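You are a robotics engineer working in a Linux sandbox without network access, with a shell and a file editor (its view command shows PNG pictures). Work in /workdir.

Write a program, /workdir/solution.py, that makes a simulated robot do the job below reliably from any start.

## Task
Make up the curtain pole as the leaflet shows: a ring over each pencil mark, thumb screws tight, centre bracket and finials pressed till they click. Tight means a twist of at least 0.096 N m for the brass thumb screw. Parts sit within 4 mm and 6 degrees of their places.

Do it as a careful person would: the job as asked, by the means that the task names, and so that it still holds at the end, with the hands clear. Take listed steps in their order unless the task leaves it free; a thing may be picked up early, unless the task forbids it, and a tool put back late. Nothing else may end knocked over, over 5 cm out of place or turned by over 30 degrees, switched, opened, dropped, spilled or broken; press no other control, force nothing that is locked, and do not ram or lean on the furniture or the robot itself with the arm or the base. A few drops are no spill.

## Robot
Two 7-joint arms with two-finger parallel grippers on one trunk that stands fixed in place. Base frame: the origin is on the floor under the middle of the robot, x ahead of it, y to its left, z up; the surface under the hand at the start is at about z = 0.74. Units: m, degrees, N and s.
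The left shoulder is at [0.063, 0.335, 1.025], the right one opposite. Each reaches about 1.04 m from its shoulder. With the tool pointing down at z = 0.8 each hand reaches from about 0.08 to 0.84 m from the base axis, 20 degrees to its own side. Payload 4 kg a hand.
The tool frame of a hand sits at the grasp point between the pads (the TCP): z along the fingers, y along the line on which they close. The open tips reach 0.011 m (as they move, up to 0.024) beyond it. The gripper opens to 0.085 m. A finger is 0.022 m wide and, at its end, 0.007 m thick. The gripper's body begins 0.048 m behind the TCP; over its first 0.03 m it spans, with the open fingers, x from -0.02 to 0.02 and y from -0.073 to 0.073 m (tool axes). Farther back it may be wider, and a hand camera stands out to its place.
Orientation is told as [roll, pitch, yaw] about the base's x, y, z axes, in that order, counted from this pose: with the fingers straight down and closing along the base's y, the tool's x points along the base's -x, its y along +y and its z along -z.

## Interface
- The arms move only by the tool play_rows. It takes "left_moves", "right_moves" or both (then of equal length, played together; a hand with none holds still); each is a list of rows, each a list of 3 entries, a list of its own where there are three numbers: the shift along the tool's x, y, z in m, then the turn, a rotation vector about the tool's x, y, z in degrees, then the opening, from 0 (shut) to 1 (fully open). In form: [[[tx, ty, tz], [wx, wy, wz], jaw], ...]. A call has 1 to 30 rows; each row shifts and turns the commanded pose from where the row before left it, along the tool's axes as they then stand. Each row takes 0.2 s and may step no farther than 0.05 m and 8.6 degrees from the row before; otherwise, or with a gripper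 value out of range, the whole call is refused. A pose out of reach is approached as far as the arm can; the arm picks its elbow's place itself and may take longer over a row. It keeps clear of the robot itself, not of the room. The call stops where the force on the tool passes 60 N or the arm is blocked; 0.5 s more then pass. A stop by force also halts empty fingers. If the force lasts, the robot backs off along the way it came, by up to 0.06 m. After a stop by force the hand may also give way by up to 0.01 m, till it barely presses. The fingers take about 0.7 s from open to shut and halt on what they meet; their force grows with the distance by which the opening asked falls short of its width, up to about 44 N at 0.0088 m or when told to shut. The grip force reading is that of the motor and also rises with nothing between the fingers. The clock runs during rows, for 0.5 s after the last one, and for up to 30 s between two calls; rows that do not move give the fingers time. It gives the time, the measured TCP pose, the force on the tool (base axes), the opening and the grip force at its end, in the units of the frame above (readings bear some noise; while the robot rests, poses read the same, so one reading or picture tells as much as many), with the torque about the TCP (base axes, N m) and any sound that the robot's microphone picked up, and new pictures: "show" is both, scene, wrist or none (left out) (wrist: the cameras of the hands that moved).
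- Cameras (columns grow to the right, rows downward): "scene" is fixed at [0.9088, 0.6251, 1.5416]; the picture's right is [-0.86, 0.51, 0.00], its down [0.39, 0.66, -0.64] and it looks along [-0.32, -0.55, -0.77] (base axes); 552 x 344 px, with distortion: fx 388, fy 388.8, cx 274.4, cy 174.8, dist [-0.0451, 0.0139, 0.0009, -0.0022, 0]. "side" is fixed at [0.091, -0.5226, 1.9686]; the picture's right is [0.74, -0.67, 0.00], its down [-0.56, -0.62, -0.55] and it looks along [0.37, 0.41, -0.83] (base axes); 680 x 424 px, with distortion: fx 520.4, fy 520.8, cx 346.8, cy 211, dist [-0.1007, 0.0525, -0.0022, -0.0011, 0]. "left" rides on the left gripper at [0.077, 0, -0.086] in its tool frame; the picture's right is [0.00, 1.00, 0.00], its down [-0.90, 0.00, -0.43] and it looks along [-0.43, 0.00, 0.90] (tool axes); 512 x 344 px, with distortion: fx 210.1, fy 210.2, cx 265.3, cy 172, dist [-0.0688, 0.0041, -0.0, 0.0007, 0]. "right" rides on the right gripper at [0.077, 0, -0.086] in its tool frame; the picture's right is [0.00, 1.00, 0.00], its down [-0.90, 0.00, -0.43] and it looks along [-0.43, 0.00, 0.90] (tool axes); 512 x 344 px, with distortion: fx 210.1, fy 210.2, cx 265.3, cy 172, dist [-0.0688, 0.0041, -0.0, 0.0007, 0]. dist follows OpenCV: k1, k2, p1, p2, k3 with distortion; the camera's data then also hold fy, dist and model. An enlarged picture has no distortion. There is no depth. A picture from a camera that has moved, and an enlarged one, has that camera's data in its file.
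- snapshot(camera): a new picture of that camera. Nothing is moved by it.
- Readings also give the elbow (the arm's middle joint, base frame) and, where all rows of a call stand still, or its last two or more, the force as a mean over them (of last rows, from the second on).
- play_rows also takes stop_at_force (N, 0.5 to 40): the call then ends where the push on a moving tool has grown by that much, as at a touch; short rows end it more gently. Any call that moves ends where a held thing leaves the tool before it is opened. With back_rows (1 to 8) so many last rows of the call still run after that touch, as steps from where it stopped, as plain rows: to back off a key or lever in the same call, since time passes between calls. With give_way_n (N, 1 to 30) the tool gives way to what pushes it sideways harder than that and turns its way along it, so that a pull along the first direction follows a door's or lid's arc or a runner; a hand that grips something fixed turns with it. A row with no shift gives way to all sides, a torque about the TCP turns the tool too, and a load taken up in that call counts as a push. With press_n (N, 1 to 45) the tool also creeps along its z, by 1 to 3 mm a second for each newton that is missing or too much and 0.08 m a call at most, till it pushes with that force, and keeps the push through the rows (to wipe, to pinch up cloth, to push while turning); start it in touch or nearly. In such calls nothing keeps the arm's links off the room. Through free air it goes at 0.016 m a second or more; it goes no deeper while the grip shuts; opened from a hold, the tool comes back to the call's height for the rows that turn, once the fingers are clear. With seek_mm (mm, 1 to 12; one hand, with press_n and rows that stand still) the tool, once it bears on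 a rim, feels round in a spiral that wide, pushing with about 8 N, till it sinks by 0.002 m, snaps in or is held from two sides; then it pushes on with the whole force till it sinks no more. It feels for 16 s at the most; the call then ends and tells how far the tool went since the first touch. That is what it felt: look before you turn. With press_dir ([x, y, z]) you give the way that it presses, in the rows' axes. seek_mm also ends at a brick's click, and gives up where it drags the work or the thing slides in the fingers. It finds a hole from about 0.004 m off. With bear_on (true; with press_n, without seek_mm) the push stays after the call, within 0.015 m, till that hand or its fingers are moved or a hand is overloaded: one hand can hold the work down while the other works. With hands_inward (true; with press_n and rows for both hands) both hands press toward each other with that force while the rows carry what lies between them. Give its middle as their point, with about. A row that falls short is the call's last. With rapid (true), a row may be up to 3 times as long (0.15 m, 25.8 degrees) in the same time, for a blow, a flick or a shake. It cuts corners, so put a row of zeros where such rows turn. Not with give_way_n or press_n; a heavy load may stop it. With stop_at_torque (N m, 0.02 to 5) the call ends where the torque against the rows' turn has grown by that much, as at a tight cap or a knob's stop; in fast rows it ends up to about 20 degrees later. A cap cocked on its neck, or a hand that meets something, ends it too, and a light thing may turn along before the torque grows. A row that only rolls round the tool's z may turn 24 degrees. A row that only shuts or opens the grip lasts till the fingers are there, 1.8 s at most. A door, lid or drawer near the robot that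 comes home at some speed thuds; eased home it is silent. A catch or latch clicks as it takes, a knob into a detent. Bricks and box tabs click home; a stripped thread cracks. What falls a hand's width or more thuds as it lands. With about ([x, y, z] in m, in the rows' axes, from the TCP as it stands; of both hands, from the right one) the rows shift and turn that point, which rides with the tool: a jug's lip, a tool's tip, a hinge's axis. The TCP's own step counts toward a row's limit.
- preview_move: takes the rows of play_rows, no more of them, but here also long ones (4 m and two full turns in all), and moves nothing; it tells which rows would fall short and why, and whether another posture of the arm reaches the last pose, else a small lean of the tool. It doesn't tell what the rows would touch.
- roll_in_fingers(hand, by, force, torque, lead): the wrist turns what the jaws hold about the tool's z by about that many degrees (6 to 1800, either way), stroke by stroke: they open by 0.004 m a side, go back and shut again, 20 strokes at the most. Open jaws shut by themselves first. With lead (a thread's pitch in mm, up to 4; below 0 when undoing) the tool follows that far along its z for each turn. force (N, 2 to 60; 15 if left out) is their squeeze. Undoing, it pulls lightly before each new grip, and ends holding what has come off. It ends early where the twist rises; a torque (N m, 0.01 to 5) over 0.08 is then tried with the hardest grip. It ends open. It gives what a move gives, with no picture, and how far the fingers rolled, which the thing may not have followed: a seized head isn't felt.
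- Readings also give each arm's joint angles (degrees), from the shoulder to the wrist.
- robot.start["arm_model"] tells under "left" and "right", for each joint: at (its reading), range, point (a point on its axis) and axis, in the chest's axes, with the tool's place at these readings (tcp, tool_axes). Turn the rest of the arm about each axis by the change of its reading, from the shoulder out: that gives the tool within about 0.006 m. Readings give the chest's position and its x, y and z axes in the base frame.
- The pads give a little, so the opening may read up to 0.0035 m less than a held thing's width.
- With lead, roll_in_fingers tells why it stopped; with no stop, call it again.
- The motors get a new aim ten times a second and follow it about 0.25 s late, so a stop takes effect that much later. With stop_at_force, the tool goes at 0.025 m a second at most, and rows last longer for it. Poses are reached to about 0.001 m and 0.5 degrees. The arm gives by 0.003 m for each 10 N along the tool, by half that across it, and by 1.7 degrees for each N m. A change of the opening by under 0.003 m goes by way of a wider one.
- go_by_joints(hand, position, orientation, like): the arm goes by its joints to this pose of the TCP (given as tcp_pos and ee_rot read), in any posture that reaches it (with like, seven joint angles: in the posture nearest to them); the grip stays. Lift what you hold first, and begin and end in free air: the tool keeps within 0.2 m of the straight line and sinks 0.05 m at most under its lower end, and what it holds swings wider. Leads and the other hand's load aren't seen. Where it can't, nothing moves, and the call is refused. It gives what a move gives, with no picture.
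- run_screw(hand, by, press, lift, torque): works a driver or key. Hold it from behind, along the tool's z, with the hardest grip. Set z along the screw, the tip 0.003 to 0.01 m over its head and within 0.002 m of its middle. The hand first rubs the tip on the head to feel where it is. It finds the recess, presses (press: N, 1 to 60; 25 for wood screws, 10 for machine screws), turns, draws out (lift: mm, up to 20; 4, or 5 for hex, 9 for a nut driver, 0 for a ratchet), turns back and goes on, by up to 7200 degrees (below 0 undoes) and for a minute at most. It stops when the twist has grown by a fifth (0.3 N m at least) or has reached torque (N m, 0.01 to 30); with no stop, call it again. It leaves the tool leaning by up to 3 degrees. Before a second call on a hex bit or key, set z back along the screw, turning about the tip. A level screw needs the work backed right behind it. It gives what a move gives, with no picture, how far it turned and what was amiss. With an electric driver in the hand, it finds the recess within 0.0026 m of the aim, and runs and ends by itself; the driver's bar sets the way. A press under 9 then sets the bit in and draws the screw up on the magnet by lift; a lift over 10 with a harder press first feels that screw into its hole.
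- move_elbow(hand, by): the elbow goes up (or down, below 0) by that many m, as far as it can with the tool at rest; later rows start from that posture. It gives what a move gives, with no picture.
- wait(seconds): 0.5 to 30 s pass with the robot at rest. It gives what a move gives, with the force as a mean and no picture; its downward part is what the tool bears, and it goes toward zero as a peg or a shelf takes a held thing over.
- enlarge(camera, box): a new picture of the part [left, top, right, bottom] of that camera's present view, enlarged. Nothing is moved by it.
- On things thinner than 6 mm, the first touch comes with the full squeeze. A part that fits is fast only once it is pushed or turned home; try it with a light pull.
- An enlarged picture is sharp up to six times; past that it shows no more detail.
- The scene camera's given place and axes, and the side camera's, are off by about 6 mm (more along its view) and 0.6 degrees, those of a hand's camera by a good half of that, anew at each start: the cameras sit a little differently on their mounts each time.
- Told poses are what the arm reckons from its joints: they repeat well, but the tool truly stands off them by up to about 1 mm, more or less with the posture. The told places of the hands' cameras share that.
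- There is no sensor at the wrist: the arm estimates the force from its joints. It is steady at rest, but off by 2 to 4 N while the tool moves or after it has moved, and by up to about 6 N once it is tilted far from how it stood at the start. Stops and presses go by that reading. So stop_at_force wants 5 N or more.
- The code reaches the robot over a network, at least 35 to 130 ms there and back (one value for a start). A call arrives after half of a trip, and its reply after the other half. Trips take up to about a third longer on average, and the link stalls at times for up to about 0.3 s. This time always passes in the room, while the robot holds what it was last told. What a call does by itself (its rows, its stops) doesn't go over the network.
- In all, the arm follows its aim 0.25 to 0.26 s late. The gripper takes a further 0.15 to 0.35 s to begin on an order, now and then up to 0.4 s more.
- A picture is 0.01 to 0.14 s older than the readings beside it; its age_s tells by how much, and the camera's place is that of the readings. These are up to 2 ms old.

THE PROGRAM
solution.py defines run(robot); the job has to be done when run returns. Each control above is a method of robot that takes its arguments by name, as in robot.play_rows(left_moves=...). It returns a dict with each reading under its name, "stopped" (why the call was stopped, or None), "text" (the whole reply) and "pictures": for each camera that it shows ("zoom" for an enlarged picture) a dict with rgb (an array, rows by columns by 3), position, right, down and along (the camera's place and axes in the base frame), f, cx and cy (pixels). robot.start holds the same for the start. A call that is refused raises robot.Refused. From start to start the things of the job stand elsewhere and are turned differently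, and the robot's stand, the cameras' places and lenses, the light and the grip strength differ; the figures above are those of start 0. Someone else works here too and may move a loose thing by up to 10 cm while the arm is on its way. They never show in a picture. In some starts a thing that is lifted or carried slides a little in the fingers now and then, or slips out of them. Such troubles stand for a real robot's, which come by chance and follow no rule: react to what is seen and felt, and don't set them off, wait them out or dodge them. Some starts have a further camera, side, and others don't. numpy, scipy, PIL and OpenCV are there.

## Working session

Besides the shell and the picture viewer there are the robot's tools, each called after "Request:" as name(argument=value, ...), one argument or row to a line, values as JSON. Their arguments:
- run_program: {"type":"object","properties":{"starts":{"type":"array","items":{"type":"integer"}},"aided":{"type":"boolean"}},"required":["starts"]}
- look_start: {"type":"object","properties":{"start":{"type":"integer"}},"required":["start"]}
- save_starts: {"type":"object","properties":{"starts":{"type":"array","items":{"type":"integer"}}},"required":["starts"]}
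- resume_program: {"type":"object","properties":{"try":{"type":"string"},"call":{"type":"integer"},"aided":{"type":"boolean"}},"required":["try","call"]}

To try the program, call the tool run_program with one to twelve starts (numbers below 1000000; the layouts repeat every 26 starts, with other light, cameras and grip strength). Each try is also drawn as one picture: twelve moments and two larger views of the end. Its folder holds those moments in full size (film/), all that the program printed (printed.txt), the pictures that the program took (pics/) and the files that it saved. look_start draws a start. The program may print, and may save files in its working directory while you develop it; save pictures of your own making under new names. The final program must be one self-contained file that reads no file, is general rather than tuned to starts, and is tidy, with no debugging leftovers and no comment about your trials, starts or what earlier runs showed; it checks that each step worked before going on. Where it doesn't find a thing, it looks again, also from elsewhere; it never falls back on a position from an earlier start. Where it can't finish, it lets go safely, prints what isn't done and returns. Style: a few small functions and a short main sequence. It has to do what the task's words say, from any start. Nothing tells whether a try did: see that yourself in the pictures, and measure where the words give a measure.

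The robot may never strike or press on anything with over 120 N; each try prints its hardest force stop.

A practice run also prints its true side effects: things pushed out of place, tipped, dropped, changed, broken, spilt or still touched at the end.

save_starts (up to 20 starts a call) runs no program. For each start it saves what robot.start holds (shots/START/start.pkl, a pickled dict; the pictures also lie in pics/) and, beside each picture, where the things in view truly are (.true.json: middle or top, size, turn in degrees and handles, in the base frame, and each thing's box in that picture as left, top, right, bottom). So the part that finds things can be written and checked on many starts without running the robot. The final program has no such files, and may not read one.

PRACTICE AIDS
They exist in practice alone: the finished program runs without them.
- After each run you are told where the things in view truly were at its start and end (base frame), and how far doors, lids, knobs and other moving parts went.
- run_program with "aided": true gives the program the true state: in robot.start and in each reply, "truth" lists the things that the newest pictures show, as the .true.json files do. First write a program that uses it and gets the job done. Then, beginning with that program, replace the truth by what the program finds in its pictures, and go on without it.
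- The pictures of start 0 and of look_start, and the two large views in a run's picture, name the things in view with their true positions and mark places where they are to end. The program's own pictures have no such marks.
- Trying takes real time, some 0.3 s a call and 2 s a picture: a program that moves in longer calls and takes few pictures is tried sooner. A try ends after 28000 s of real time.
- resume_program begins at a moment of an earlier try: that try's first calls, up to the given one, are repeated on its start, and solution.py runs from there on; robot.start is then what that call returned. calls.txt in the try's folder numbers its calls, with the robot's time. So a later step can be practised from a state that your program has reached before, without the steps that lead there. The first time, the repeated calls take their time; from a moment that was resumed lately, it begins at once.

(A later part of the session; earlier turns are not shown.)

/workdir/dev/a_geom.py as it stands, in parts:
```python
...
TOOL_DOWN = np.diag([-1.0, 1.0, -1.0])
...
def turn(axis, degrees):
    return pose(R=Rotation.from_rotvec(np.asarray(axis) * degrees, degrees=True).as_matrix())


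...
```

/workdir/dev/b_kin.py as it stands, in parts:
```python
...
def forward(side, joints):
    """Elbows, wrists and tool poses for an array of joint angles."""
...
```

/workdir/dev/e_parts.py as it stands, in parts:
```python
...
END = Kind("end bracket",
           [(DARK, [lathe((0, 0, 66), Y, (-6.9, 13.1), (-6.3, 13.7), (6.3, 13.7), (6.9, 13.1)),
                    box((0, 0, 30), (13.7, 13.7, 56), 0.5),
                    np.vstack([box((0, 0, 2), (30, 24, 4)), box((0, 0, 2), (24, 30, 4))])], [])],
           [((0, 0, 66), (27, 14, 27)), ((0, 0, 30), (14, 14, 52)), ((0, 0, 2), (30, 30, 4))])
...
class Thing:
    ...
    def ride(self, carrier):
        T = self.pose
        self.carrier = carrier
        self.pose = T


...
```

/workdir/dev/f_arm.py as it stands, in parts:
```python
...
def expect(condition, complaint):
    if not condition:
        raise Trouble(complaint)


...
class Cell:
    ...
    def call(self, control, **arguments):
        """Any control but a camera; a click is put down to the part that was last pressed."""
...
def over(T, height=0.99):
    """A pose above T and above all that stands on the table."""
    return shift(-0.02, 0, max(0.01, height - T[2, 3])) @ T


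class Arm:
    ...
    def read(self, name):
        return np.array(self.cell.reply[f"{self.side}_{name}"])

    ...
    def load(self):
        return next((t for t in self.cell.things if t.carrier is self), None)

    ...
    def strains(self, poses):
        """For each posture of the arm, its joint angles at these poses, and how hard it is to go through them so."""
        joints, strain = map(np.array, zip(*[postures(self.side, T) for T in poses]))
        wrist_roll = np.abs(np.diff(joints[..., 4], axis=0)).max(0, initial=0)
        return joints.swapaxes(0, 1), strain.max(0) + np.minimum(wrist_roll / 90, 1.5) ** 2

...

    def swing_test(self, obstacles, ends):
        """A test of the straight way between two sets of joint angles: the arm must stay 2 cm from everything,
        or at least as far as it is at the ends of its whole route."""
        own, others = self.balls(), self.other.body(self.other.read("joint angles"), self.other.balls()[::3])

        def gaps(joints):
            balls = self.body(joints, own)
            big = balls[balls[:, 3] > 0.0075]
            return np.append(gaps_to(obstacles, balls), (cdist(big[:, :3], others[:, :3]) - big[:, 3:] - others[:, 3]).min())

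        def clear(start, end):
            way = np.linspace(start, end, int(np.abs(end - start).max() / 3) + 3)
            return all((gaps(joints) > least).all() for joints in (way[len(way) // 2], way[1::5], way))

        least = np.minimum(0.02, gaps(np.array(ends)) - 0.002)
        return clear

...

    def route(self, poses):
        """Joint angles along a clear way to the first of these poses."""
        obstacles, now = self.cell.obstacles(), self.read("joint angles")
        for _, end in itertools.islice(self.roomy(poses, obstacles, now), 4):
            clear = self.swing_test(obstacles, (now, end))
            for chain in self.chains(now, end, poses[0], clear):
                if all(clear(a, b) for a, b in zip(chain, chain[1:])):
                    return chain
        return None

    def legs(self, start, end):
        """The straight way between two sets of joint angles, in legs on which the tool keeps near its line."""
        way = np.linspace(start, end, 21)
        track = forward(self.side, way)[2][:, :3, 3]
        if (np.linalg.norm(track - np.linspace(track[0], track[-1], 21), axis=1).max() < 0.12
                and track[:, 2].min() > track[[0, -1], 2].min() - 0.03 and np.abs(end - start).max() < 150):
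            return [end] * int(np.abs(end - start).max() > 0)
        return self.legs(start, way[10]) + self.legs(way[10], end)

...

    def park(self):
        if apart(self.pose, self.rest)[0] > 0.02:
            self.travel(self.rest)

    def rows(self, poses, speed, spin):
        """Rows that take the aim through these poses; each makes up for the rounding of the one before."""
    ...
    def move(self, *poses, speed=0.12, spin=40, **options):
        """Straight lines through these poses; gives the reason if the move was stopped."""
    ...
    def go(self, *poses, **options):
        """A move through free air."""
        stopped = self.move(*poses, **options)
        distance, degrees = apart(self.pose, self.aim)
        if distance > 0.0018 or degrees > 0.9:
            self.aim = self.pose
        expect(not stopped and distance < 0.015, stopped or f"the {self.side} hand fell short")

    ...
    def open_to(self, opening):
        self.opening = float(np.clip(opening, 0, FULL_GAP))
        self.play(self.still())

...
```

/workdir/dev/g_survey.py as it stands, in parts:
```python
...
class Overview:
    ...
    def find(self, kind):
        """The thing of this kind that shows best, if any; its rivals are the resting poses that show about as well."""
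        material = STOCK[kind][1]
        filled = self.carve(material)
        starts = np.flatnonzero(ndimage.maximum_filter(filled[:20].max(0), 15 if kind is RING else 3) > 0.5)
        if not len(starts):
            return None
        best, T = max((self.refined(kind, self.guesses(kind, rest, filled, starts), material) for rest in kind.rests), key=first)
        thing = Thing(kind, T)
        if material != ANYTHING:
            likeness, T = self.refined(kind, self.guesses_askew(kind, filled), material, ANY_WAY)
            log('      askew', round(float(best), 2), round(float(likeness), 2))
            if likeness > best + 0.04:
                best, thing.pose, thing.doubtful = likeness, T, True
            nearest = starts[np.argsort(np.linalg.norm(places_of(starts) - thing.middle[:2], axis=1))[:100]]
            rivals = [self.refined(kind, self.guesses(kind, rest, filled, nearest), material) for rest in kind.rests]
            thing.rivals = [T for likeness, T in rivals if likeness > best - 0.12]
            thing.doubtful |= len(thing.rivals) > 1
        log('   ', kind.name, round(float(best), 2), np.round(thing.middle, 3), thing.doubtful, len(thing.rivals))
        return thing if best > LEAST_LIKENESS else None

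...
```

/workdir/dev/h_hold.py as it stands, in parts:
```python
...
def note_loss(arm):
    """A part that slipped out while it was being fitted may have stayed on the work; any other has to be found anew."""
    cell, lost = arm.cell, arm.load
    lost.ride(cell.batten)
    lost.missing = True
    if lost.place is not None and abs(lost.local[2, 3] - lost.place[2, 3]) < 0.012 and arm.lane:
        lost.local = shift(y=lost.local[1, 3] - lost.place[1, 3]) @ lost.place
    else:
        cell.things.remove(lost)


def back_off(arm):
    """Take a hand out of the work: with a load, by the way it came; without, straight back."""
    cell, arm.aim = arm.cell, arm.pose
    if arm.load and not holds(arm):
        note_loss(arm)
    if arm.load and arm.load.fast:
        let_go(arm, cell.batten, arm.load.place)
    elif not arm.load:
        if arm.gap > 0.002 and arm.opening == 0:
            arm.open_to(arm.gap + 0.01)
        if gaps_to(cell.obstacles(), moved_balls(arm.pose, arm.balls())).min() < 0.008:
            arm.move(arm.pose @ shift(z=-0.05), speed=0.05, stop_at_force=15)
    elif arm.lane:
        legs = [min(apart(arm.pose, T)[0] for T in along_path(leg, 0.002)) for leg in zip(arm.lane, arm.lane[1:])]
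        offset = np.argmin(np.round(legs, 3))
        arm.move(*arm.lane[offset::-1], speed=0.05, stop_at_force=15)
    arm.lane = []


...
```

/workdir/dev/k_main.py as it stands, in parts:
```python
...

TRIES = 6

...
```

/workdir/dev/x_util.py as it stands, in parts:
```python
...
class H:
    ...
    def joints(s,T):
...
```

View /workdir/pics/m2.png

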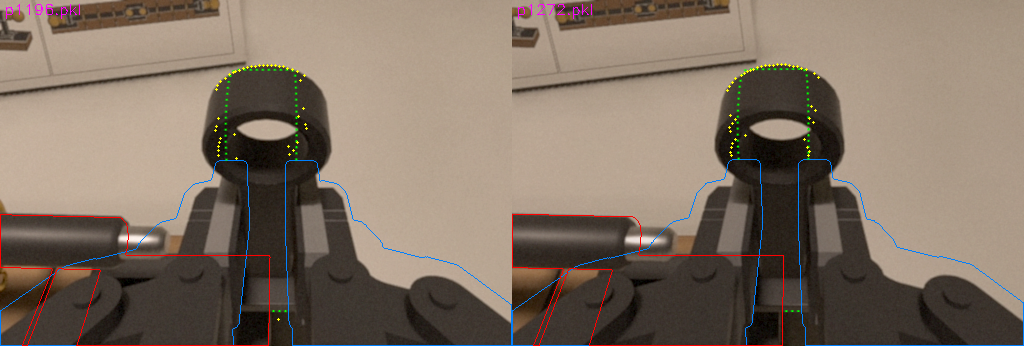

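```bash
cd /workdir/dev; grep -nE "end bracket|STEP|ALLTRUE" ../runs/040_start332/log.txt | cut -c1-230 | awk -F: '$1<140 || ($1>1780 && $1<2250)' | grep -v "fit end bracket \['p00" | head -90
```

```text
1:STEP 0 finding the parts
53:    end bracket 0.81 [ 0.716 -0.4    0.78 ] False 1
62:    end bracket 0.89 [ 0.683 -0.699  0.78 ] False 1
1797:    fit end bracket ['p1167'] d=[ 0.08  0.   -0.04] r=[-0.    0.01  0.  ] q=1.00 n=58 at [0.8458 0.221  0.7686]
1798:    fit end bracket ['p1167'] d=[ 0.18 -0.   -0.09] r=[ 0.    0.21 -0.  ] q=1.00 n=58 at [0.8459 0.221  0.7688]
1829:    fit end bracket ['p1182'] d=[0.54 0.26 0.17] r=[-0.02  0.1  -0.01] q=1.00 n=31 at [0.8385 0.1803 0.7645]
1830:    PLACE end bracket True [0.5 0.3 0.2] [-0.   0.1 -0. ]
1832:STEP 14 right end bracket
1834:  PLAN end bracket right grip 1 3.8 direct
1838:    fit end bracket ['p1187'] d=[-0.5   0.28  0.01] r=[ 0.01 -0.01  0.03] q=0.67 n=157 at [ 0.6817 -0.6984  0.7401]
1841:    fit end bracket ['p1190'] d=[-0.3   0.21  0.03] r=[ 0.   -0.   -0.32] q=0.60 n=127 at [ 0.6814 -0.6982  0.7401]
1843:    fit end bracket ['p1192'] d=[-0.36 -0.17  0.03] r=[ 0.    0.   -0.83] q=0.44 n=80 at [ 0.681  -0.6984  0.7401]
1847:    fit end bracket ['p1196'] d=[0.53 0.02 0.1 ] r=[ 0.02 -0.14  0.02] q=0.30 n=66 at [ 0.7612 -0.2585  0.8093]
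1848:    fit end bracket ['p1196'] d=[ 0.75  0.   -0.06] r=[ 0.   -0.25  0.07] q=0.27 n=67 at [ 0.761  -0.2585  0.8096]
1849:TROUBLE right end bracket the end bracket has shifted in the fingers ['fit_end_bracket:2029', 'fetch:1557', 'check_load:1455']
1851:ALLTRUE [('batten', [0.805, -0.012, 0.758], -100.0, 0), ('pole', [0.824, 0.097, 0.829], 170.0, 90), ('bracket', [0.838, 0.18, 0.803], -100.0, 0), ('pole', [0.786, -0.121, 0.827], 0.0, 92), ('bracket', [0.761, -0.259, 0.848], 
1902:    fit end bracket ['p1229'] d=[0.13 0.01 0.15] r=[0.   0.08 0.01] q=0.21 n=72 at [0.6401 0.3199 0.7832]
1903:    fit end bracket ['p1229'] d=[-0.42 -0.03 -0.29] r=[-0.06  5.22 -0.22] q=0.56 n=66 at [0.6402 0.3222 0.7832]
1915:    fit end bracket ['p1236', 'p1241'] d=[ 0.36  0.3  -0.07] r=[-0.   -0.    0.36] q=0.62 n=376 at [0.6404 0.3203 0.7399]
1916:    fit end bracket ['p1236', 'p1241'] d=[ 1.01 -0.84 -0.16] r=[1.82 1.56 0.43] q=0.65 n=379 at [0.6399 0.3204 0.7399]
1917:    fit end bracket ['p1236', 'p1241'] d=[ 1.01 -0.84 -0.16] r=[1.82 1.56 0.43] q=0.65 n=379 at [0.6399 0.3204 0.7399]
1918:    CLOSER end bracket [0.6404 0.3203 0.7797] [-1.   -0.01 -0.  ] [-0.  0.  1.]
1934:  PLAN end bracket right grip 1 3.6 direct
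1937:    fit end bracket ['p1259'] d=[0.66 2.36 0.01] r=[-0.    0.01  0.06] q=0.68 n=157 at [0.641  0.3227 0.7399]
1940:    fit end bracket ['p1262'] d=[-0.07 -0.59  0.03] r=[-0.    0.01  0.2 ] q=0.56 n=145 at [0.6409 0.3221 0.74  ]
1942:    fit end bracket ['p1264'] d=[ 0.5  -0.16  0.02] r=[-0.   -0.   -0.46] q=0.42 n=79 at [0.6414 0.3219 0.74  ]
1950:    fit end bracket ['p1272'] d=[ 0.52 -0.01  0.11] r=[-0.   -0.14 -0.02] q=0.32 n=66 at [ 0.7627 -0.2597  0.808 ]
1951:    fit end bracket ['p1272'] d=[ 0.27 -0.02 -1.99] r=[-0.07 -3.22 -0.1 ] q=0.33 n=66 at [ 0.759  -0.2591  0.8084]
1952:TROUBLE right end bracket the end bracket has shifted in the fingers ['fit_end_bracket:2029', 'fetch:1557', 'check_load:1455']
1954:ALLTRUE [('batten', [0.805, -0.012, 0.758], -100.0, 0), ('pole', [0.824, 0.097, 0.829], 170.0, 90), ('bracket', [0.838, 0.18, 0.803], -100.0, 0), ('pole', [0.786, -0.121, 0.827], 0.0, 92), ('bracket', [0.762, -0.261, 0.847], 
1966:TROUBLE right end bracket stopped (right hand): the held thing left the tool; the commanded pose is now the measured one ['recover:1543', 'overview_pictures:1176', 'above:1169', 'travel:801']
1968:ALLTRUE [('batten', [0.805, -0.012, 0.758], -100.0, 0), ('pole', [0.824, 0.097, 0.829], 170.0, 90), ('bracket', [0.838, 0.18, 0.803], -100.0, 0), ('pole', [0.786, -0.121, 0.827], 0.0, 92), ('bracket', [0.568, -0.282, 0.754], 
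2001:    fit end bracket ['p1302', 'p1300'] d=[0. 0. 0.] r=[ 0.  0. -0.] q=0.00 n=107 at [0.575 0.439 0.74 ]
2002:    fit end bracket ['p1311', 'p1319'] d=[-1.79 -0.66 -0.03] r=[-0.   -0.   -1.57] q=0.86 n=155 at [ 0.6012 -0.2611  0.755 ]
2003:    fit end bracket ['p1311', 'p1319'] d=[-0.95 -0.15 -0.  ] r=[-0.   0.  -1.7] q=0.64 n=157 at [ 0.6019 -0.2607  0.7553]
2004:    fit end bracket ['p1311', 'p1319'] d=[ 0.29  0.18 -1.32] r=[1.06 6.47 2.04] q=0.68 n=160 at [ 0.6016 -0.2612  0.7539]
2006:    fit end bracket ['p1311', 'p1313'] d=[-2.29 -1.81  0.  ] r=[-0.   -0.    0.74] q=0.08 n=116 at [ 0.5517 -0.2918  0.74  ]
2007:    fit end bracket ['p1311', 'p1319'] d=[-1.79 -0.66 -0.03] r=[-0.   -0.   -1.57] q=0.86 n=155 at [ 0.6012 -0.2611  0.755 ]
2008:    fit end bracket ['p1311', 'p1319'] d=[-0.95 -0.15 -0.  ] r=[-0.   0.  -1.7] q=0.64 n=157 at [ 0.6019 -0.2607  0.7553]
2009:    end bracket 0.7 [ 0.567 -0.282  0.754] True 2
2027:    fit end bracket ['p1321', 'p1323'] d=[ 1.11 -0.67  0.03] r=[-0.   -0.    0.01] q=0.90 n=475 at [ 0.6023 -0.2618  0.7551]
2028:    fit end bracket ['p1321', 'p1323'] d=[ 1.08 -1.12 -0.02] r=[-0.   -0.    0.54] q=0.62 n=477 at [ 0.6027 -0.2615  0.7553]
2029:    fit end bracket ['p1321', 'p1323'] d=[ 1.09 -0.71 -0.05] r=[-0.78  0.19 -0.07] q=0.90 n=481 at [ 0.6024 -0.2619  0.7546]
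2030:    fit end bracket ['p1321', 'p1323'] d=[ 1.09 -0.71 -0.05] r=[-0.78  0.19 -0.07] q=0.90 n=481 at [ 0.6024 -0.2619  0.7546]
2031:    fit end bracket ['p1321', 'p1323'] d=[ 0.65 -0.94  3.15] r=[-3.    2.31 -0.08] q=0.69 n=483 at [ 0.6025 -0.2617  0.756 ]
2032:    CLOSER end bracket [ 0.5683 -0.2823  0.7544] [ 0.52 -0.86  0.  ] [-0.86 -0.52 -0.02]
2047:  PLAN end bracket right grip 1 5.8 direct
2050:    fit end bracket ['p1340'] d=[-1.94  0.37 -0.05] r=[-0.    0.    0.22] q=0.94 n=159 at [ 0.6003 -0.2613  0.755 ]
2053:    fit end bracket ['p1343'] d=[ 0.03  0.81 -0.02] r=[-0.   -0.   -0.42] q=0.92 n=138 at [ 0.6005 -0.2607  0.755 ]
2056:    fit end bracket ['p1346'] d=[-0.24  0.18 -0.02] r=[-0.    0.   -0.14] q=0.71 n=79 at [ 0.6003 -0.2606  0.755 ]
2061:    fit end bracket ['p1351'] d=[0.33 0.13 0.21] r=[ 0.09 -0.16  0.17] q=0.91 n=67 at [ 0.7629 -0.2611  0.8079]
2062:    fit end bracket ['p1351'] d=[0.21 0.05 0.15] r=[ 0.17 -0.69  0.26] q=0.91 n=66 at [ 0.7625 -0.2609  0.8078]
2090:    fit end bracket ['p1368'] d=[-0.03  0.03  0.08] r=[ 0.02 -0.04  0.04] q=1.00 n=62 at [ 0.7653 -0.2422  0.7675]
2091:    fit end bracket ['p1368'] d=[-0.09  0.01  0.17] r=[ 0.04 -0.14  0.06] q=1.00 n=61 at [ 0.7653 -0.2421  0.7674]
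2119:    fit end bracket ['p1380'] d=[-0.2  -0.91 -0.07] r=[ 0.06 -0.04 -0.03] q=0.97 n=33 at [ 0.7723 -0.2041  0.7644]
2120:    PLACE end bracket True [-0.2 -0.9 -0.1] [ 0.1 -0.  -0. ]
2122:STEP 15 left finial
2195:STEP 16 right finial
```

```bash
cd /workdir/dev; cat y_survey.txt; cat truth.py; ls ../runs | tr '\n' ' '; for r in 040_start321 040_start342 040_start351 040_start332; do echo $r; grep -E "fit end bracket" ../runs/$r/log.txt | grep -oE "q=[0-9.]+ n=[0-9]+" | tr '\n' ' ' | cut -c1-900; echo; done
```

```text
import glob,os,re
V=int(os.environ.get('V',0))
log=(lambda *a:print(*a)) if V else (lambda *a:None)
def survey_offline(run):
    n=int(re.findall(r'start(\d+)',run)[0]); c=Cell(Mock(n%26)); ps=[]
    for f in sorted(glob.glob(f'/workdir/runs/{run}/p0*.pkl'))[:int(os.environ.get("N",12))]:
        p=load(f); p.arm=c.arms[p.d['side']]; ps.append(p)
    t0=time.time(); take_stock(c,ps); dt=time.time()-t0
    if int(os.environ.get('CAL',0)): calibrate(c,ps); take_stock(c,ps)
    out=[]
    for t in from_truth(true_things(n%26)):
        mid=lambda a:apply(a.pose,a.kind.middle); g=min(c.loose(t.kind),key=lambda a:np.linalg.norm(mid(a)-mid(t)),default=None)
        if g is None: out.append(t.kind.name[:3]+' MISSING'); continue
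        per=360 if t.kind is POLE else 180; d=np.linalg.norm(mid(g)-mid(t))*1000; a=0 if t.kind in (SCREW,FINIAL) else (yaw_of(g.pose)-yaw_of(t.pose)+per/2)%per-per/2; tilt=angle(g.pose[:3,2],t.pose[:3,2])
        if d>float(os.environ.get('D',6)) or abs(a)>4 or tilt>5: out.append(f'{t.kind.name[:4]} {d:.0f}mm {a:.0f}deg tilt{tilt:.0f}')
    print(run,f'{dt:.0f}s',len(c.things),np.round([c.front,c.right,c.left],2),out,flush=True)
    return c,ps
if __name__=='__main__':
    for r in sys.argv[1:]: c,ps=survey_offline(r)

import json,glob,pickle
def truth(s):
    out=[]
    for f in glob.glob(f'/workdir/shots/{s}/pics/*.true.json'):
        for t in json.load(open(f))['things']:
            if not any(o['name']==t['name'] and o['centre']==t['centre'] for o in out): out.append(t)
    return sorted(out,key=lambda t:t['name'])
def start(s): return pickle.load(open(f'/workdir/shots/{s}/start.pkl','rb'))
003_start0 004_start0 005_start0 006_start0 007_start0 008_start0 009_start0 009_start21 010_start0 010_start13 010_start20 010_start3 010_start6 010_start8 011_start0 012_start0 013_start0 014_start0 015_start0 016_start0 017_start0 018_start0 019_start0 020_start0 021_start0 022_start0 023_start0 024_start0 025_start0 026_start0 027_start0 028_start104 028_start105 028_start107 028_start109 028_start112 028_start114 028_start117 028_start122 029_start130 029_start131 029_start134 029_start138 030_start131 031_start157 031_start160 031_start167 031_start168 032_start201 032_start202 032_start204 032_start205 033_start212 033_start221 033_start227 033_start231 034_start238 034_start245 034_start252 034_start257 035_start238 035_start245 035_start252 035_start257 036_start238 036_start245 036_start252 037_start261 037_start270 037_start275 037_start283 038_start301 038_start306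 038_start310 038_start319 039_start301 039_start306 039_start310 039_start319 040_start321 040_start332 040_start342 040_start351 040_start321
q=0.93 n=76 q=0.09 n=134 q=0.16 n=164 q=0.41 n=69 q=0.93 n=76 q=0.12 n=135 q=0.10 n=141 q=0.94 n=119 q=0.19 n=166 q=0.22 n=166 q=0.48 n=117 q=0.94 n=119 q=0.19 n=166 q=0.23 n=163 q=0.95 n=75 q=0.07 n=135 q=0.17 n=144 q=0.93 n=76 q=0.95 n=75 q=0.12 n=141 q=0.12 n=143 q=0.97 n=119 q=0.17 n=166 q=0.20 n=158 q=0.97 n=120 q=0.97 n=119 q=0.17 n=166 q=0.15 n=164 q=1.00 n=160 q=0.94 n=132 q=0.91 n=80 q=0.86 n=66 q=0.96 n=67 q=1.00 n=60 q=1.00 n=60 q=0.91 n=33 q=0.33 n=39 q=0.21 n=29 q=0.18 n=45 q=0.19 n=43 q=0.18 n=45 q=0.04 n=54 q=0.00 n=52 q=0.03 n=66 q=0.94 n=158 q=0.80 n=108 q=0.82 n=76 q=0.92 n=61 q=0.95 n=60 q=1.00 n=56 q=1.00 n=56 q=1.00 n=33 q=1.00 n=30 q=1.00 n=28 

040_start342
q=0.62 n=121 q=0.09 n=69 q=0.22 n=131 q=0.62 n=119 q=0.62 n=121 q=0.08 n=173 q=0.10 n=171 q=0.91 n=67 q=0.09 n=69 q=0.22 n=131 q=0.76 n=67 q=0.91 n=67 q=0.20 n=122 q=0.20 n=122 q=0.97 n=117 q=0.20 n=124 q=0.22 n=129 q=0.96 n=120 q=0.97 n=117 q=0.09 n=169 q=0.20 n=168 q=0.93 n=68 q=0.20 n=124 q=0.22 n=129 q=0.89 n=66 q=0.93 n=68 q=0.15 n=117 q=0.21 n=122 q=0.99 n=153 q=0.95 n=130 q=0.99 n=78 q=0.94 n=64 q=0.95 n=64 q=1.00 n=57 q=1.00 n=57 q=1.00 n=30 q=1.00 n=148 q=1.00 n=105 q=1.00 n=74 q=1.00 n=58 q=1.00 n=58 q=1.00 n=51 q=1.00 n=51 q=1.00 n=30 q=1.00 n=30 q=1.00 n=32 

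040_start351
q=0.98 n=141 q=0.42 n=86 q=0.46 n=84 q=1.00 n=123 q=0.98 n=141 q=0.10 n=180 q=0.14 n=175 q=0.99 n=123 q=0.42 n=86 q=0.46 n=84 q=1.00 n=123 q=0.99 n=123 q=0.10 n=174 q=0.14 n=172 q=1.00 n=122 q=0.44 n=87 q=0.35 n=82 q=1.00 n=122 q=1.00 n=123 q=0.12 n=173 q=0.14 n=173 q=0.99 n=139 q=0.44 n=87 q=0.50 n=84 q=0.98 n=142 q=0.99 n=139 q=0.08 n=179 q=0.15 n=176 q=0.99 n=123 q=0.46 n=83 q=0.15 n=177 q=0.99 n=139 q=0.99 n=123 q=0.12 n=174 q=0.14 n=171 q=0.99 n=139 q=0.46 n=83 q=0.14 n=178 q=0.99 n=140 q=0.99 n=139 q=0.07 n=175 q=0.16 n=177 q=1.00 n=418 q=1.00 n=420 q=1.00 n=420 q=1.00 n=433 q=1.00 n=432 q=1.00 n=432 q=0.99 n=123 q=0.12 n=170 q=0.16 n=179 q=0.99 n=121 q=0.99 n=123 q=0.09 n=175 q=0.13 n=175 q=0.99 n=141 q=0.09 n=180 q=0.19 n=177 q=0.48 n=151 q=0.99 n=141 q=0.09 n=176 q=0.15 n=178 q=1.00 n=417 q=1.00 n=417 q=1.00 n=417 q=1.00 n=428 q=1.00 n=427 q=1.00 n=427 q=0.99 n=123 q=0.09 n=173 

040_start332
q=0.81 n=136 q=0.25 n=119 q=0.32 n=117 q=0.95 n=135 q=0.81 n=136 q=0.16 n=173 q=0.25 n=171 q=0.91 n=102 q=0.25 n=119 q=0.32 n=117 q=0.97 n=102 q=0.91 n=102 q=0.25 n=117 q=0.31 n=118 q=0.92 n=139 q=0.38 n=119 q=0.37 n=117 q=0.64 n=138 q=0.92 n=139 q=0.14 n=177 q=0.25 n=177 q=0.78 n=107 q=0.38 n=119 q=0.37 n=117 q=0.56 n=100 q=0.78 n=107 q=0.17 n=120 q=0.29 n=122 q=0.85 n=137 q=0.40 n=121 q=0.34 n=119 q=0.87 n=135 q=0.85 n=137 q=0.13 n=183 q=0.25 n=177 q=0.81 n=108 q=0.40 n=121 q=0.34 n=119 q=0.97 n=103 q=0.81 n=108 q=0.18 n=125 q=0.31 n=120 q=0.99 n=433 q=0.97 n=432 q=0.97 n=432 q=0.76 n=465 q=0.99 n=460 q=0.78 n=464 q=0.88 n=136 q=0.40 n=117 q=0.32 n=117 q=0.87 n=141 q=0.88 n=136 q=0.12 n=176 q=0.24 n=178 q=0.83 n=109 q=0.40 n=117 q=0.32 n=117 q=0.58 n=108 q=0.83 n=109 q=0.22 n=122 q=0.32 n=119 q=1.00 n=431 q=0.99 n=431 q=0.99 n=431 q=0.76 n=466 q=0.79 n=472 q=0.79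 n=472 q=0.93 n=150 q=0
```

```bash
cd /workdir/dev; python3 - <<'E'
import re
s=open('g_survey.py').read()
s=s.replace("""            thing.rivals = [T for likeness, T in rivals if likeness > best - 0.12]
""","""            thing.rivals = [T for likeness, T in rivals if likeness > best - 0.12]
            if kind is END:       # standing, it looks much the same after a quarter turn
                thing.rivals += [T @ turn(Z, 90) for T in thing.rivals if T[2, 2] > 0.99]
""")
open('g_survey.py','w').write(s)
E
grep -h REFUSED ../runs/0{3,4}*/log.txt | cut -c1-330; cat /tmp/ref.py | head -50
```

```text
  REFUSED go_by_joints right [0.589 0.408 0.99 ] [   0.   45. -135.] [ 50.  67. -42.  25.  57.  53. -27.] from [47.5, 77.4, -38.6, 31.7, 63.9, 37.7, -36.4] it found no way there; nothing moved
  REFUSED go_by_joints right [ 0.6  -0.38  1.04] [  0.  22. 180.] [-47.  28. -62.  90.  33.  56. -21.] from [-17.9, 55.0, -53.4, 110.0, 139.2, 43.6, -114.7] it found no way there; nothing moved
  REFUSED go_by_joints left [ 0.721 -0.221  0.99 ] [ 70.  -5. -91.] [ 51.  61. -11.  55.  95.  54. 157.] from [51.6, 74.4, -6.1, 50.8, 100.3, 50.2, 144.7] it found no way there; nothing moved
  REFUSED go_by_joints left [ 0.869 -0.119  0.927] [ -0.  55. 164.] [ 46.  70.  43.  43. -37.  23.  -5.] from [19.6, 30.4, 57.8, 122.9, -106.0, 60.4, 119.9] it found no way there; nothing moved
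  REFUSED go_by_joints left [ 0.611 -0.3    0.99 ] [ -1.  70. 179.] [  58.   68.  -32.   44.  104.   75. -102.] from [60.1, 82.0, -20.9, 38.5, 102.1, 67.5, -112.6] it found no way there; nothing moved
  REFUSED go_by_joints left [ 0.535 -0.351  0.99 ] [ -0. -34. -30.] [ 55.  62. -33.  28.  51.  68. 137.] from [50.8, 70.6, -33.3, 39.0, 59.8, 53.1, 125.9] it found no way there; nothing moved
  REFUSED go_by_joints left [ 0.752 -0.133  0.99 ] [  71.   -5. -101.] [ 58.  53.  25.  79. 117.  21. 117.] from [48.4, 65.8, 10.6, 75.0, 130.7, 34.2, 107.4] it found no way there; nothing moved
  REFUSED go_by_joints right [0.59  0.408 0.99 ] [  -0.   45. -135.] [ 50.  67. -43.  26.  58.  52. -28.] from [47.6, 77.1, -37.6, 32.5, 64.0, 37.0, -37.8] it found no way there; nothing moved
  REFUSED go_by_joints right [ 0.694 -0.182  0.938] [  -0.    4. -142.] [  6.  51. -18.  49.  13.  79.  19.] from [33.5, 60.8, -23.4, 29.4, 52.5, 77.8, 111.7] it found no way there; nothing moved
  REFUSED go_by_joints right [0.536 0.358 0.99 ] [   0.   55. -177.] [ 69.  71. -21.  19.  73.  77. -79.] from [67.0, 79.1, -17.7, 24.5, 74.9, 67.9, -89.8] it found no way there; nothing moved
  REFUSED go_by_joints right [ 0.539 -0.218  0.99 ] [  -0.  -35. -120.] [ 25.  49.   0.  51.  20. 108.  36.] from [22.6, 65.3, -10.6, 49.5, -28.7, 58.3, -93.5] it found no way there; nothing moved
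  REFUSED go_by_joints left [ 0.572 -0.076  0.852] [  26.  -14. -177.] [ 15.  58. -23.  59. -10.  63. -30.] from [50.7, 57.3, -23.5, 43.9, 65.2, 78.3, 90.1] it found no way there; nothing moved
  REFUSED go_by_joints left [0.684 0.098 0.833] [  34.   -8. -145.] [ -8.  53. -28.  81. -14.  32. -33.] from [2.8, 39.2, -35.2, 89.0, 62.8, 13.8, 73.1] it found no way there; nothing moved
  REFUSED go_by_joints left [0.708 0.131 0.823] [  45.  -15. -144.] [-24.  64. -44.  81. -14.  29. -25.] from [-28.1, 60.0, -66.0, 88.7, 63.2, 7.2, 89.3] it found no way there; nothing moved
  REFUSED go_by_joints left [0.693 0.096 0.827] [  55.  -21. -153.] [-28.  73. -53.  78. -14.  33. -18.] from [-36.5, 78.8, -85.2, 84.1, 62.3, 16.1, 103.9] it found no way there; nothing moved
  REFUSED go_by_joints left [ 0.641 -0.152  0.824] [   0.  -45. -104.] [ 20.  72. -11.  40. -38.  66. -83.] from [-37.7, 23.8, -44.8, 89.2, 21.4, 52.5, -11.5] it found no way there; nothing moved
import glob,pickle,re,sys
import numpy as np
src=''.join(open(f).read() for f in sorted(glob.glob('/workdir/dev/[a-k]_*.py')))
log=lambda *a:None
exec(src)
np.set_printoptions(precision=3,suppress=True,linewidth=200)
def feats(side,a,b):
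    way=np.linspace(a,b,31); e,w,T=forward(side,way); P=T[:,:3,3]
    dev=np.linalg.norm(P-np.linspace(P[0],P[-1],31),axis=1).max(); sink=min(P[0,2],P[-1,2])-P[:,2].min()
    up=T[0,2,:3]; tilt=np.degrees(np.arccos(np.clip(T[:,2,:3]@up,-1,1)))
    lean=np.degrees(np.arccos(-T[:,2,2]))
    return np.array([dev,sink,tilt.max(),tilt[-1],lean.max()-max(lean[0],lean[-1]),np.abs(b-a).max(),apart(T[0],T[-1])[1]])
R=[];OK=[]
for d in sorted(glob.glob('/workdir/runs/0[34]*')):
    try: L=open(d+'/log.txt').read().split('\n')
    except: continue
    last={}; gap={}
    for l in L:
        m=re.match(r'  REFUSED go_by_joints (\w+) \[.*?\] \[.*?\] \[(.*?)\] from (\[.*?\]) (.*)',l)
        if m:
            b=np.array(m[2].split(),float); a=np.array(eval(m[3])); print(d[-12:],m[1],feats(m[1],a,b),gap.get(m[1][0]),m[4][:30]); continue
        m=re.match(r'  #\d+ \S+ (go|pl) ([lr])\d+ .* g (\S+) (\S+) (\[.*?\])?',l)
        if m:
            s=m[2]; gap[s]=(float(m[3]),float(m[4]))
            if m[1]=='go' and m[5]:
                q=np.array(eval(m[5]),float)
                if last.get(s) is not None: OK.append(np.r_[feats('left' if s=='l' else 'right',last[s],q),gap[s][1]>10 and gap[s][0]>0.002])
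                last[s]=q
            else: last[s]=None
OK=np.array(OK)
for ld in (0,1):
    A=OK[OK[:,-1]==ld]; print(ld,len(A)); print(np.percentile(A[:,:-1],[50,90,99,100],axis=0)); print('excess',np.percentile(A[:,2]-A[:,3],[50,90,99,100]))
```

```bash
cd /workdir/dev; python3 - <<'E'
s=open('f_arm.py').read()
old=s[s.index("    def legs(self, start, end):"):s.index("    def park(self):")]
new='''    def stays_near_line(self, start, end):
        """Whether the tool keeps near its straight line on the straight way between two sets of joint angles."""
        track = forward(self.side, np.linspace(start, end, 21))[2][:, :3, 3]
        return (np.linalg.norm(track - np.linspace(track[0], track[-1], 21), axis=1).max() < 0.12
                and track[:, 2].min() > track[[0, -1], 2].min() - 0.03 and np.abs(end - start).max() < 150)

    # moving

    def swing(self, T, joints):
        """Go by the joints; False if the robot will not."""
        orientation = Rotation.from_matrix(T[:3, :3] @ TOOL_DOWN).as_euler("xyz", degrees=True)
        try:
            stopped = self.cell.call("go_by_joints", hand=self.side, position=T[:3, 3].tolist(),
                                     orientation=orientation.tolist(), like=joints.tolist())["stopped"]
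        except self.cell.robot.Refused:
            return False
        self.aim = self.pose if stopped else T
        expect(not stopped, stopped)
        return True

    def follow(self, start, end, T):
        """Go the straight way between two sets of joint angles, to the pose T: in one swing if that can be done,
        else by halves, and the shortest pieces by rows."""
        middle = (start + end) / 2
        halfway = forward(self.side, middle)[2]
        if self.stays_near_line(start, end) and self.swing(T, end):
            return
        if np.abs(end - start).max() < 25:
            self.go(halfway, T)
        else:
            self.follow(start, middle, halfway)
            self.follow(middle, end, T)

    def travel(self, *poses):
        """Go through free air to the first pose, in a posture that suits the others too."""
        self.lane = []
        expect(np.isfinite(self.strains(poses)[1].min()), f"the {self.side} hand cannot reach there")
        chain = self.route(poses, 0.02)
        if chain is None:
            self.move(over(self.pose), stop_at_force=15)
            chain = self.route(poses, 0.02) or self.route(poses, 0.008)
        expect(chain, f"the {self.side} arm has no clear way")
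        for start, end in zip(chain, chain[1:]):
            if end is not start:
                self.follow(start, end, poses[0] if end is chain[-1] else forward(self.side, end)[2])

'''
s=s.replace(old,new)
s=s.replace('''    def swing_test(self, obstacles, ends):
        """A test of the straight way between two sets of joint angles: the arm must stay 2 cm from everything,
        or at least as far as it is at the ends of its whole route."""''','''    def swing_test(self, obstacles, ends, margin):
        """A test of the straight way between two sets of joint angles: the arm must keep the margin from everything,
        or at least stay as far off as it is at the ends of its whole route."""''')
s=s.replace("least = np.minimum(0.02, gaps","least = np.minimum(margin, gaps")
s=s.replace("def route(self, poses):","def route(self, poses, margin):").replace("self.swing_test(obstacles, (now, end))","self.swing_test(obstacles, (now, end), margin)")
open('f_arm.py','w').write(s)
s=open('h_hold.py').read()
s=s.replace("""    cell, lost = arm.cell, arm.load
    lost.ride(cell.batten)
""","""    cell, lost = arm.cell, arm.load
    arm.open_to(arm.gap + 0.01)
    lost.ride(cell.batten)
""")
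s=s.replace("""        back_off(arm)
    if cell.batten:
        take_stock""","""        back_off(arm)
    with contextlib.suppress(Trouble):       # the right arm may have to make way first
        cell.arms["left"].park()
    if cell.batten:
        take_stock""")
open('h_hold.py','w').write(s)
s=open('k_main.py').read().replace("TRIES = 6","TRIES = 9"); open('k_main.py','w').write(s)
s=open('y_seq.txt').read().replace("def _r(self,p):\n    l=_route(self,p)","def _r(self,p,m):\n    l=_route(self,p,m)"); open('y_seq.txt','w').write(s)
E
grep -n "lifted\|end is\|return joints\|, joints)" f_arm.py | head; pip list 2>/dev/null | tr -s ' ' | tr '\n' ';'
python3 - <<'E'
import glob,pickle,re,numpy as np
B={}
for d in sorted(glob.glob('/workdir/runs/0*')):
    n=int(re.findall(r'start(\d+)',d)[0])%26
    fs=sorted(glob.glob(d+'/p*.pkl'))
    if not fs: continue
    b=pickle.load(open(fs[-1],'rb')).get('bounds')
    if b and b.get('table') is not None: B[n]=b
print(sorted(B)); 
for n in sorted(B): print(n,[round(float(B[n][k]),3) for k in ('front','left','right')], np.round(B[n]['table'][:,0].max(),2))
pickle.dump(B,open('/workdir/dev/bounds.pkl','wb'))
E
```

```text
23:def link_balls(side, joints):
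145:        return joints.swapaxes(0, 1), strain.max(0) + np.minimum(wrist_roll / 90, 1.5) ** 2
163:        return np.vstack([link_balls(self.side, joints), moved_balls(forward(self.side, joints)[2], balls)])
182:    def lifted(self, T, joints, clear):
186:        return next((choices[k] for k in best if np.isfinite(strain[k]) and clear(joints, choices[k])), joints)
189:        """Joint angles halfway between two sets, with the hand lifted, and more and more scattered."""
200:            up, down = self.lifted(over(self.pose, height), now, clear), self.lifted(over(T, height), end, clear)
222:    def swing(self, T, joints):
257:            if end is not start:
258:                self.follow(start, end, poses[0] if end is chain[-1] else forward(self.side, end)[2])
[0, 1, 4, 7, 8, 9, 10, 11, 12, 13, 15, 18, 19, 20, 22, 23, 24]
0 [0.506, 0.643, -0.548] 0.99
1 [0.506, 0.496, -0.695] 0.99
4 [0.503, 0.643, -0.548] 0.99
7 [0.503, 0.592, -0.599] 1.0
8 [0.506, 0.595, -0.596] 1.0
9 [0.506, 0.544, -0.647] 1.0
10 [0.554, 0.496, -0.698] 1.0
11 [0.506, 0.544, -0.647] 1.0
12 [0.506, 0.496, -0.695] 1.0
13 [0.605, 0.496, -0.698] 0.99
15 [0.503, 0.547, -0.647] 0.99
18 [0.503, 0.544, -0.647] 0.98
19 [0.506, 0.547, -0.647] 0.99
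20 [0.506, 0.445, -0.746] 0.99
22 [0.506, 0.544, -0.647] 1.0
23 [0.557, 0.547, -0.647] 0.98
24 [0.557, 0.55, -0.647] 0.99
```

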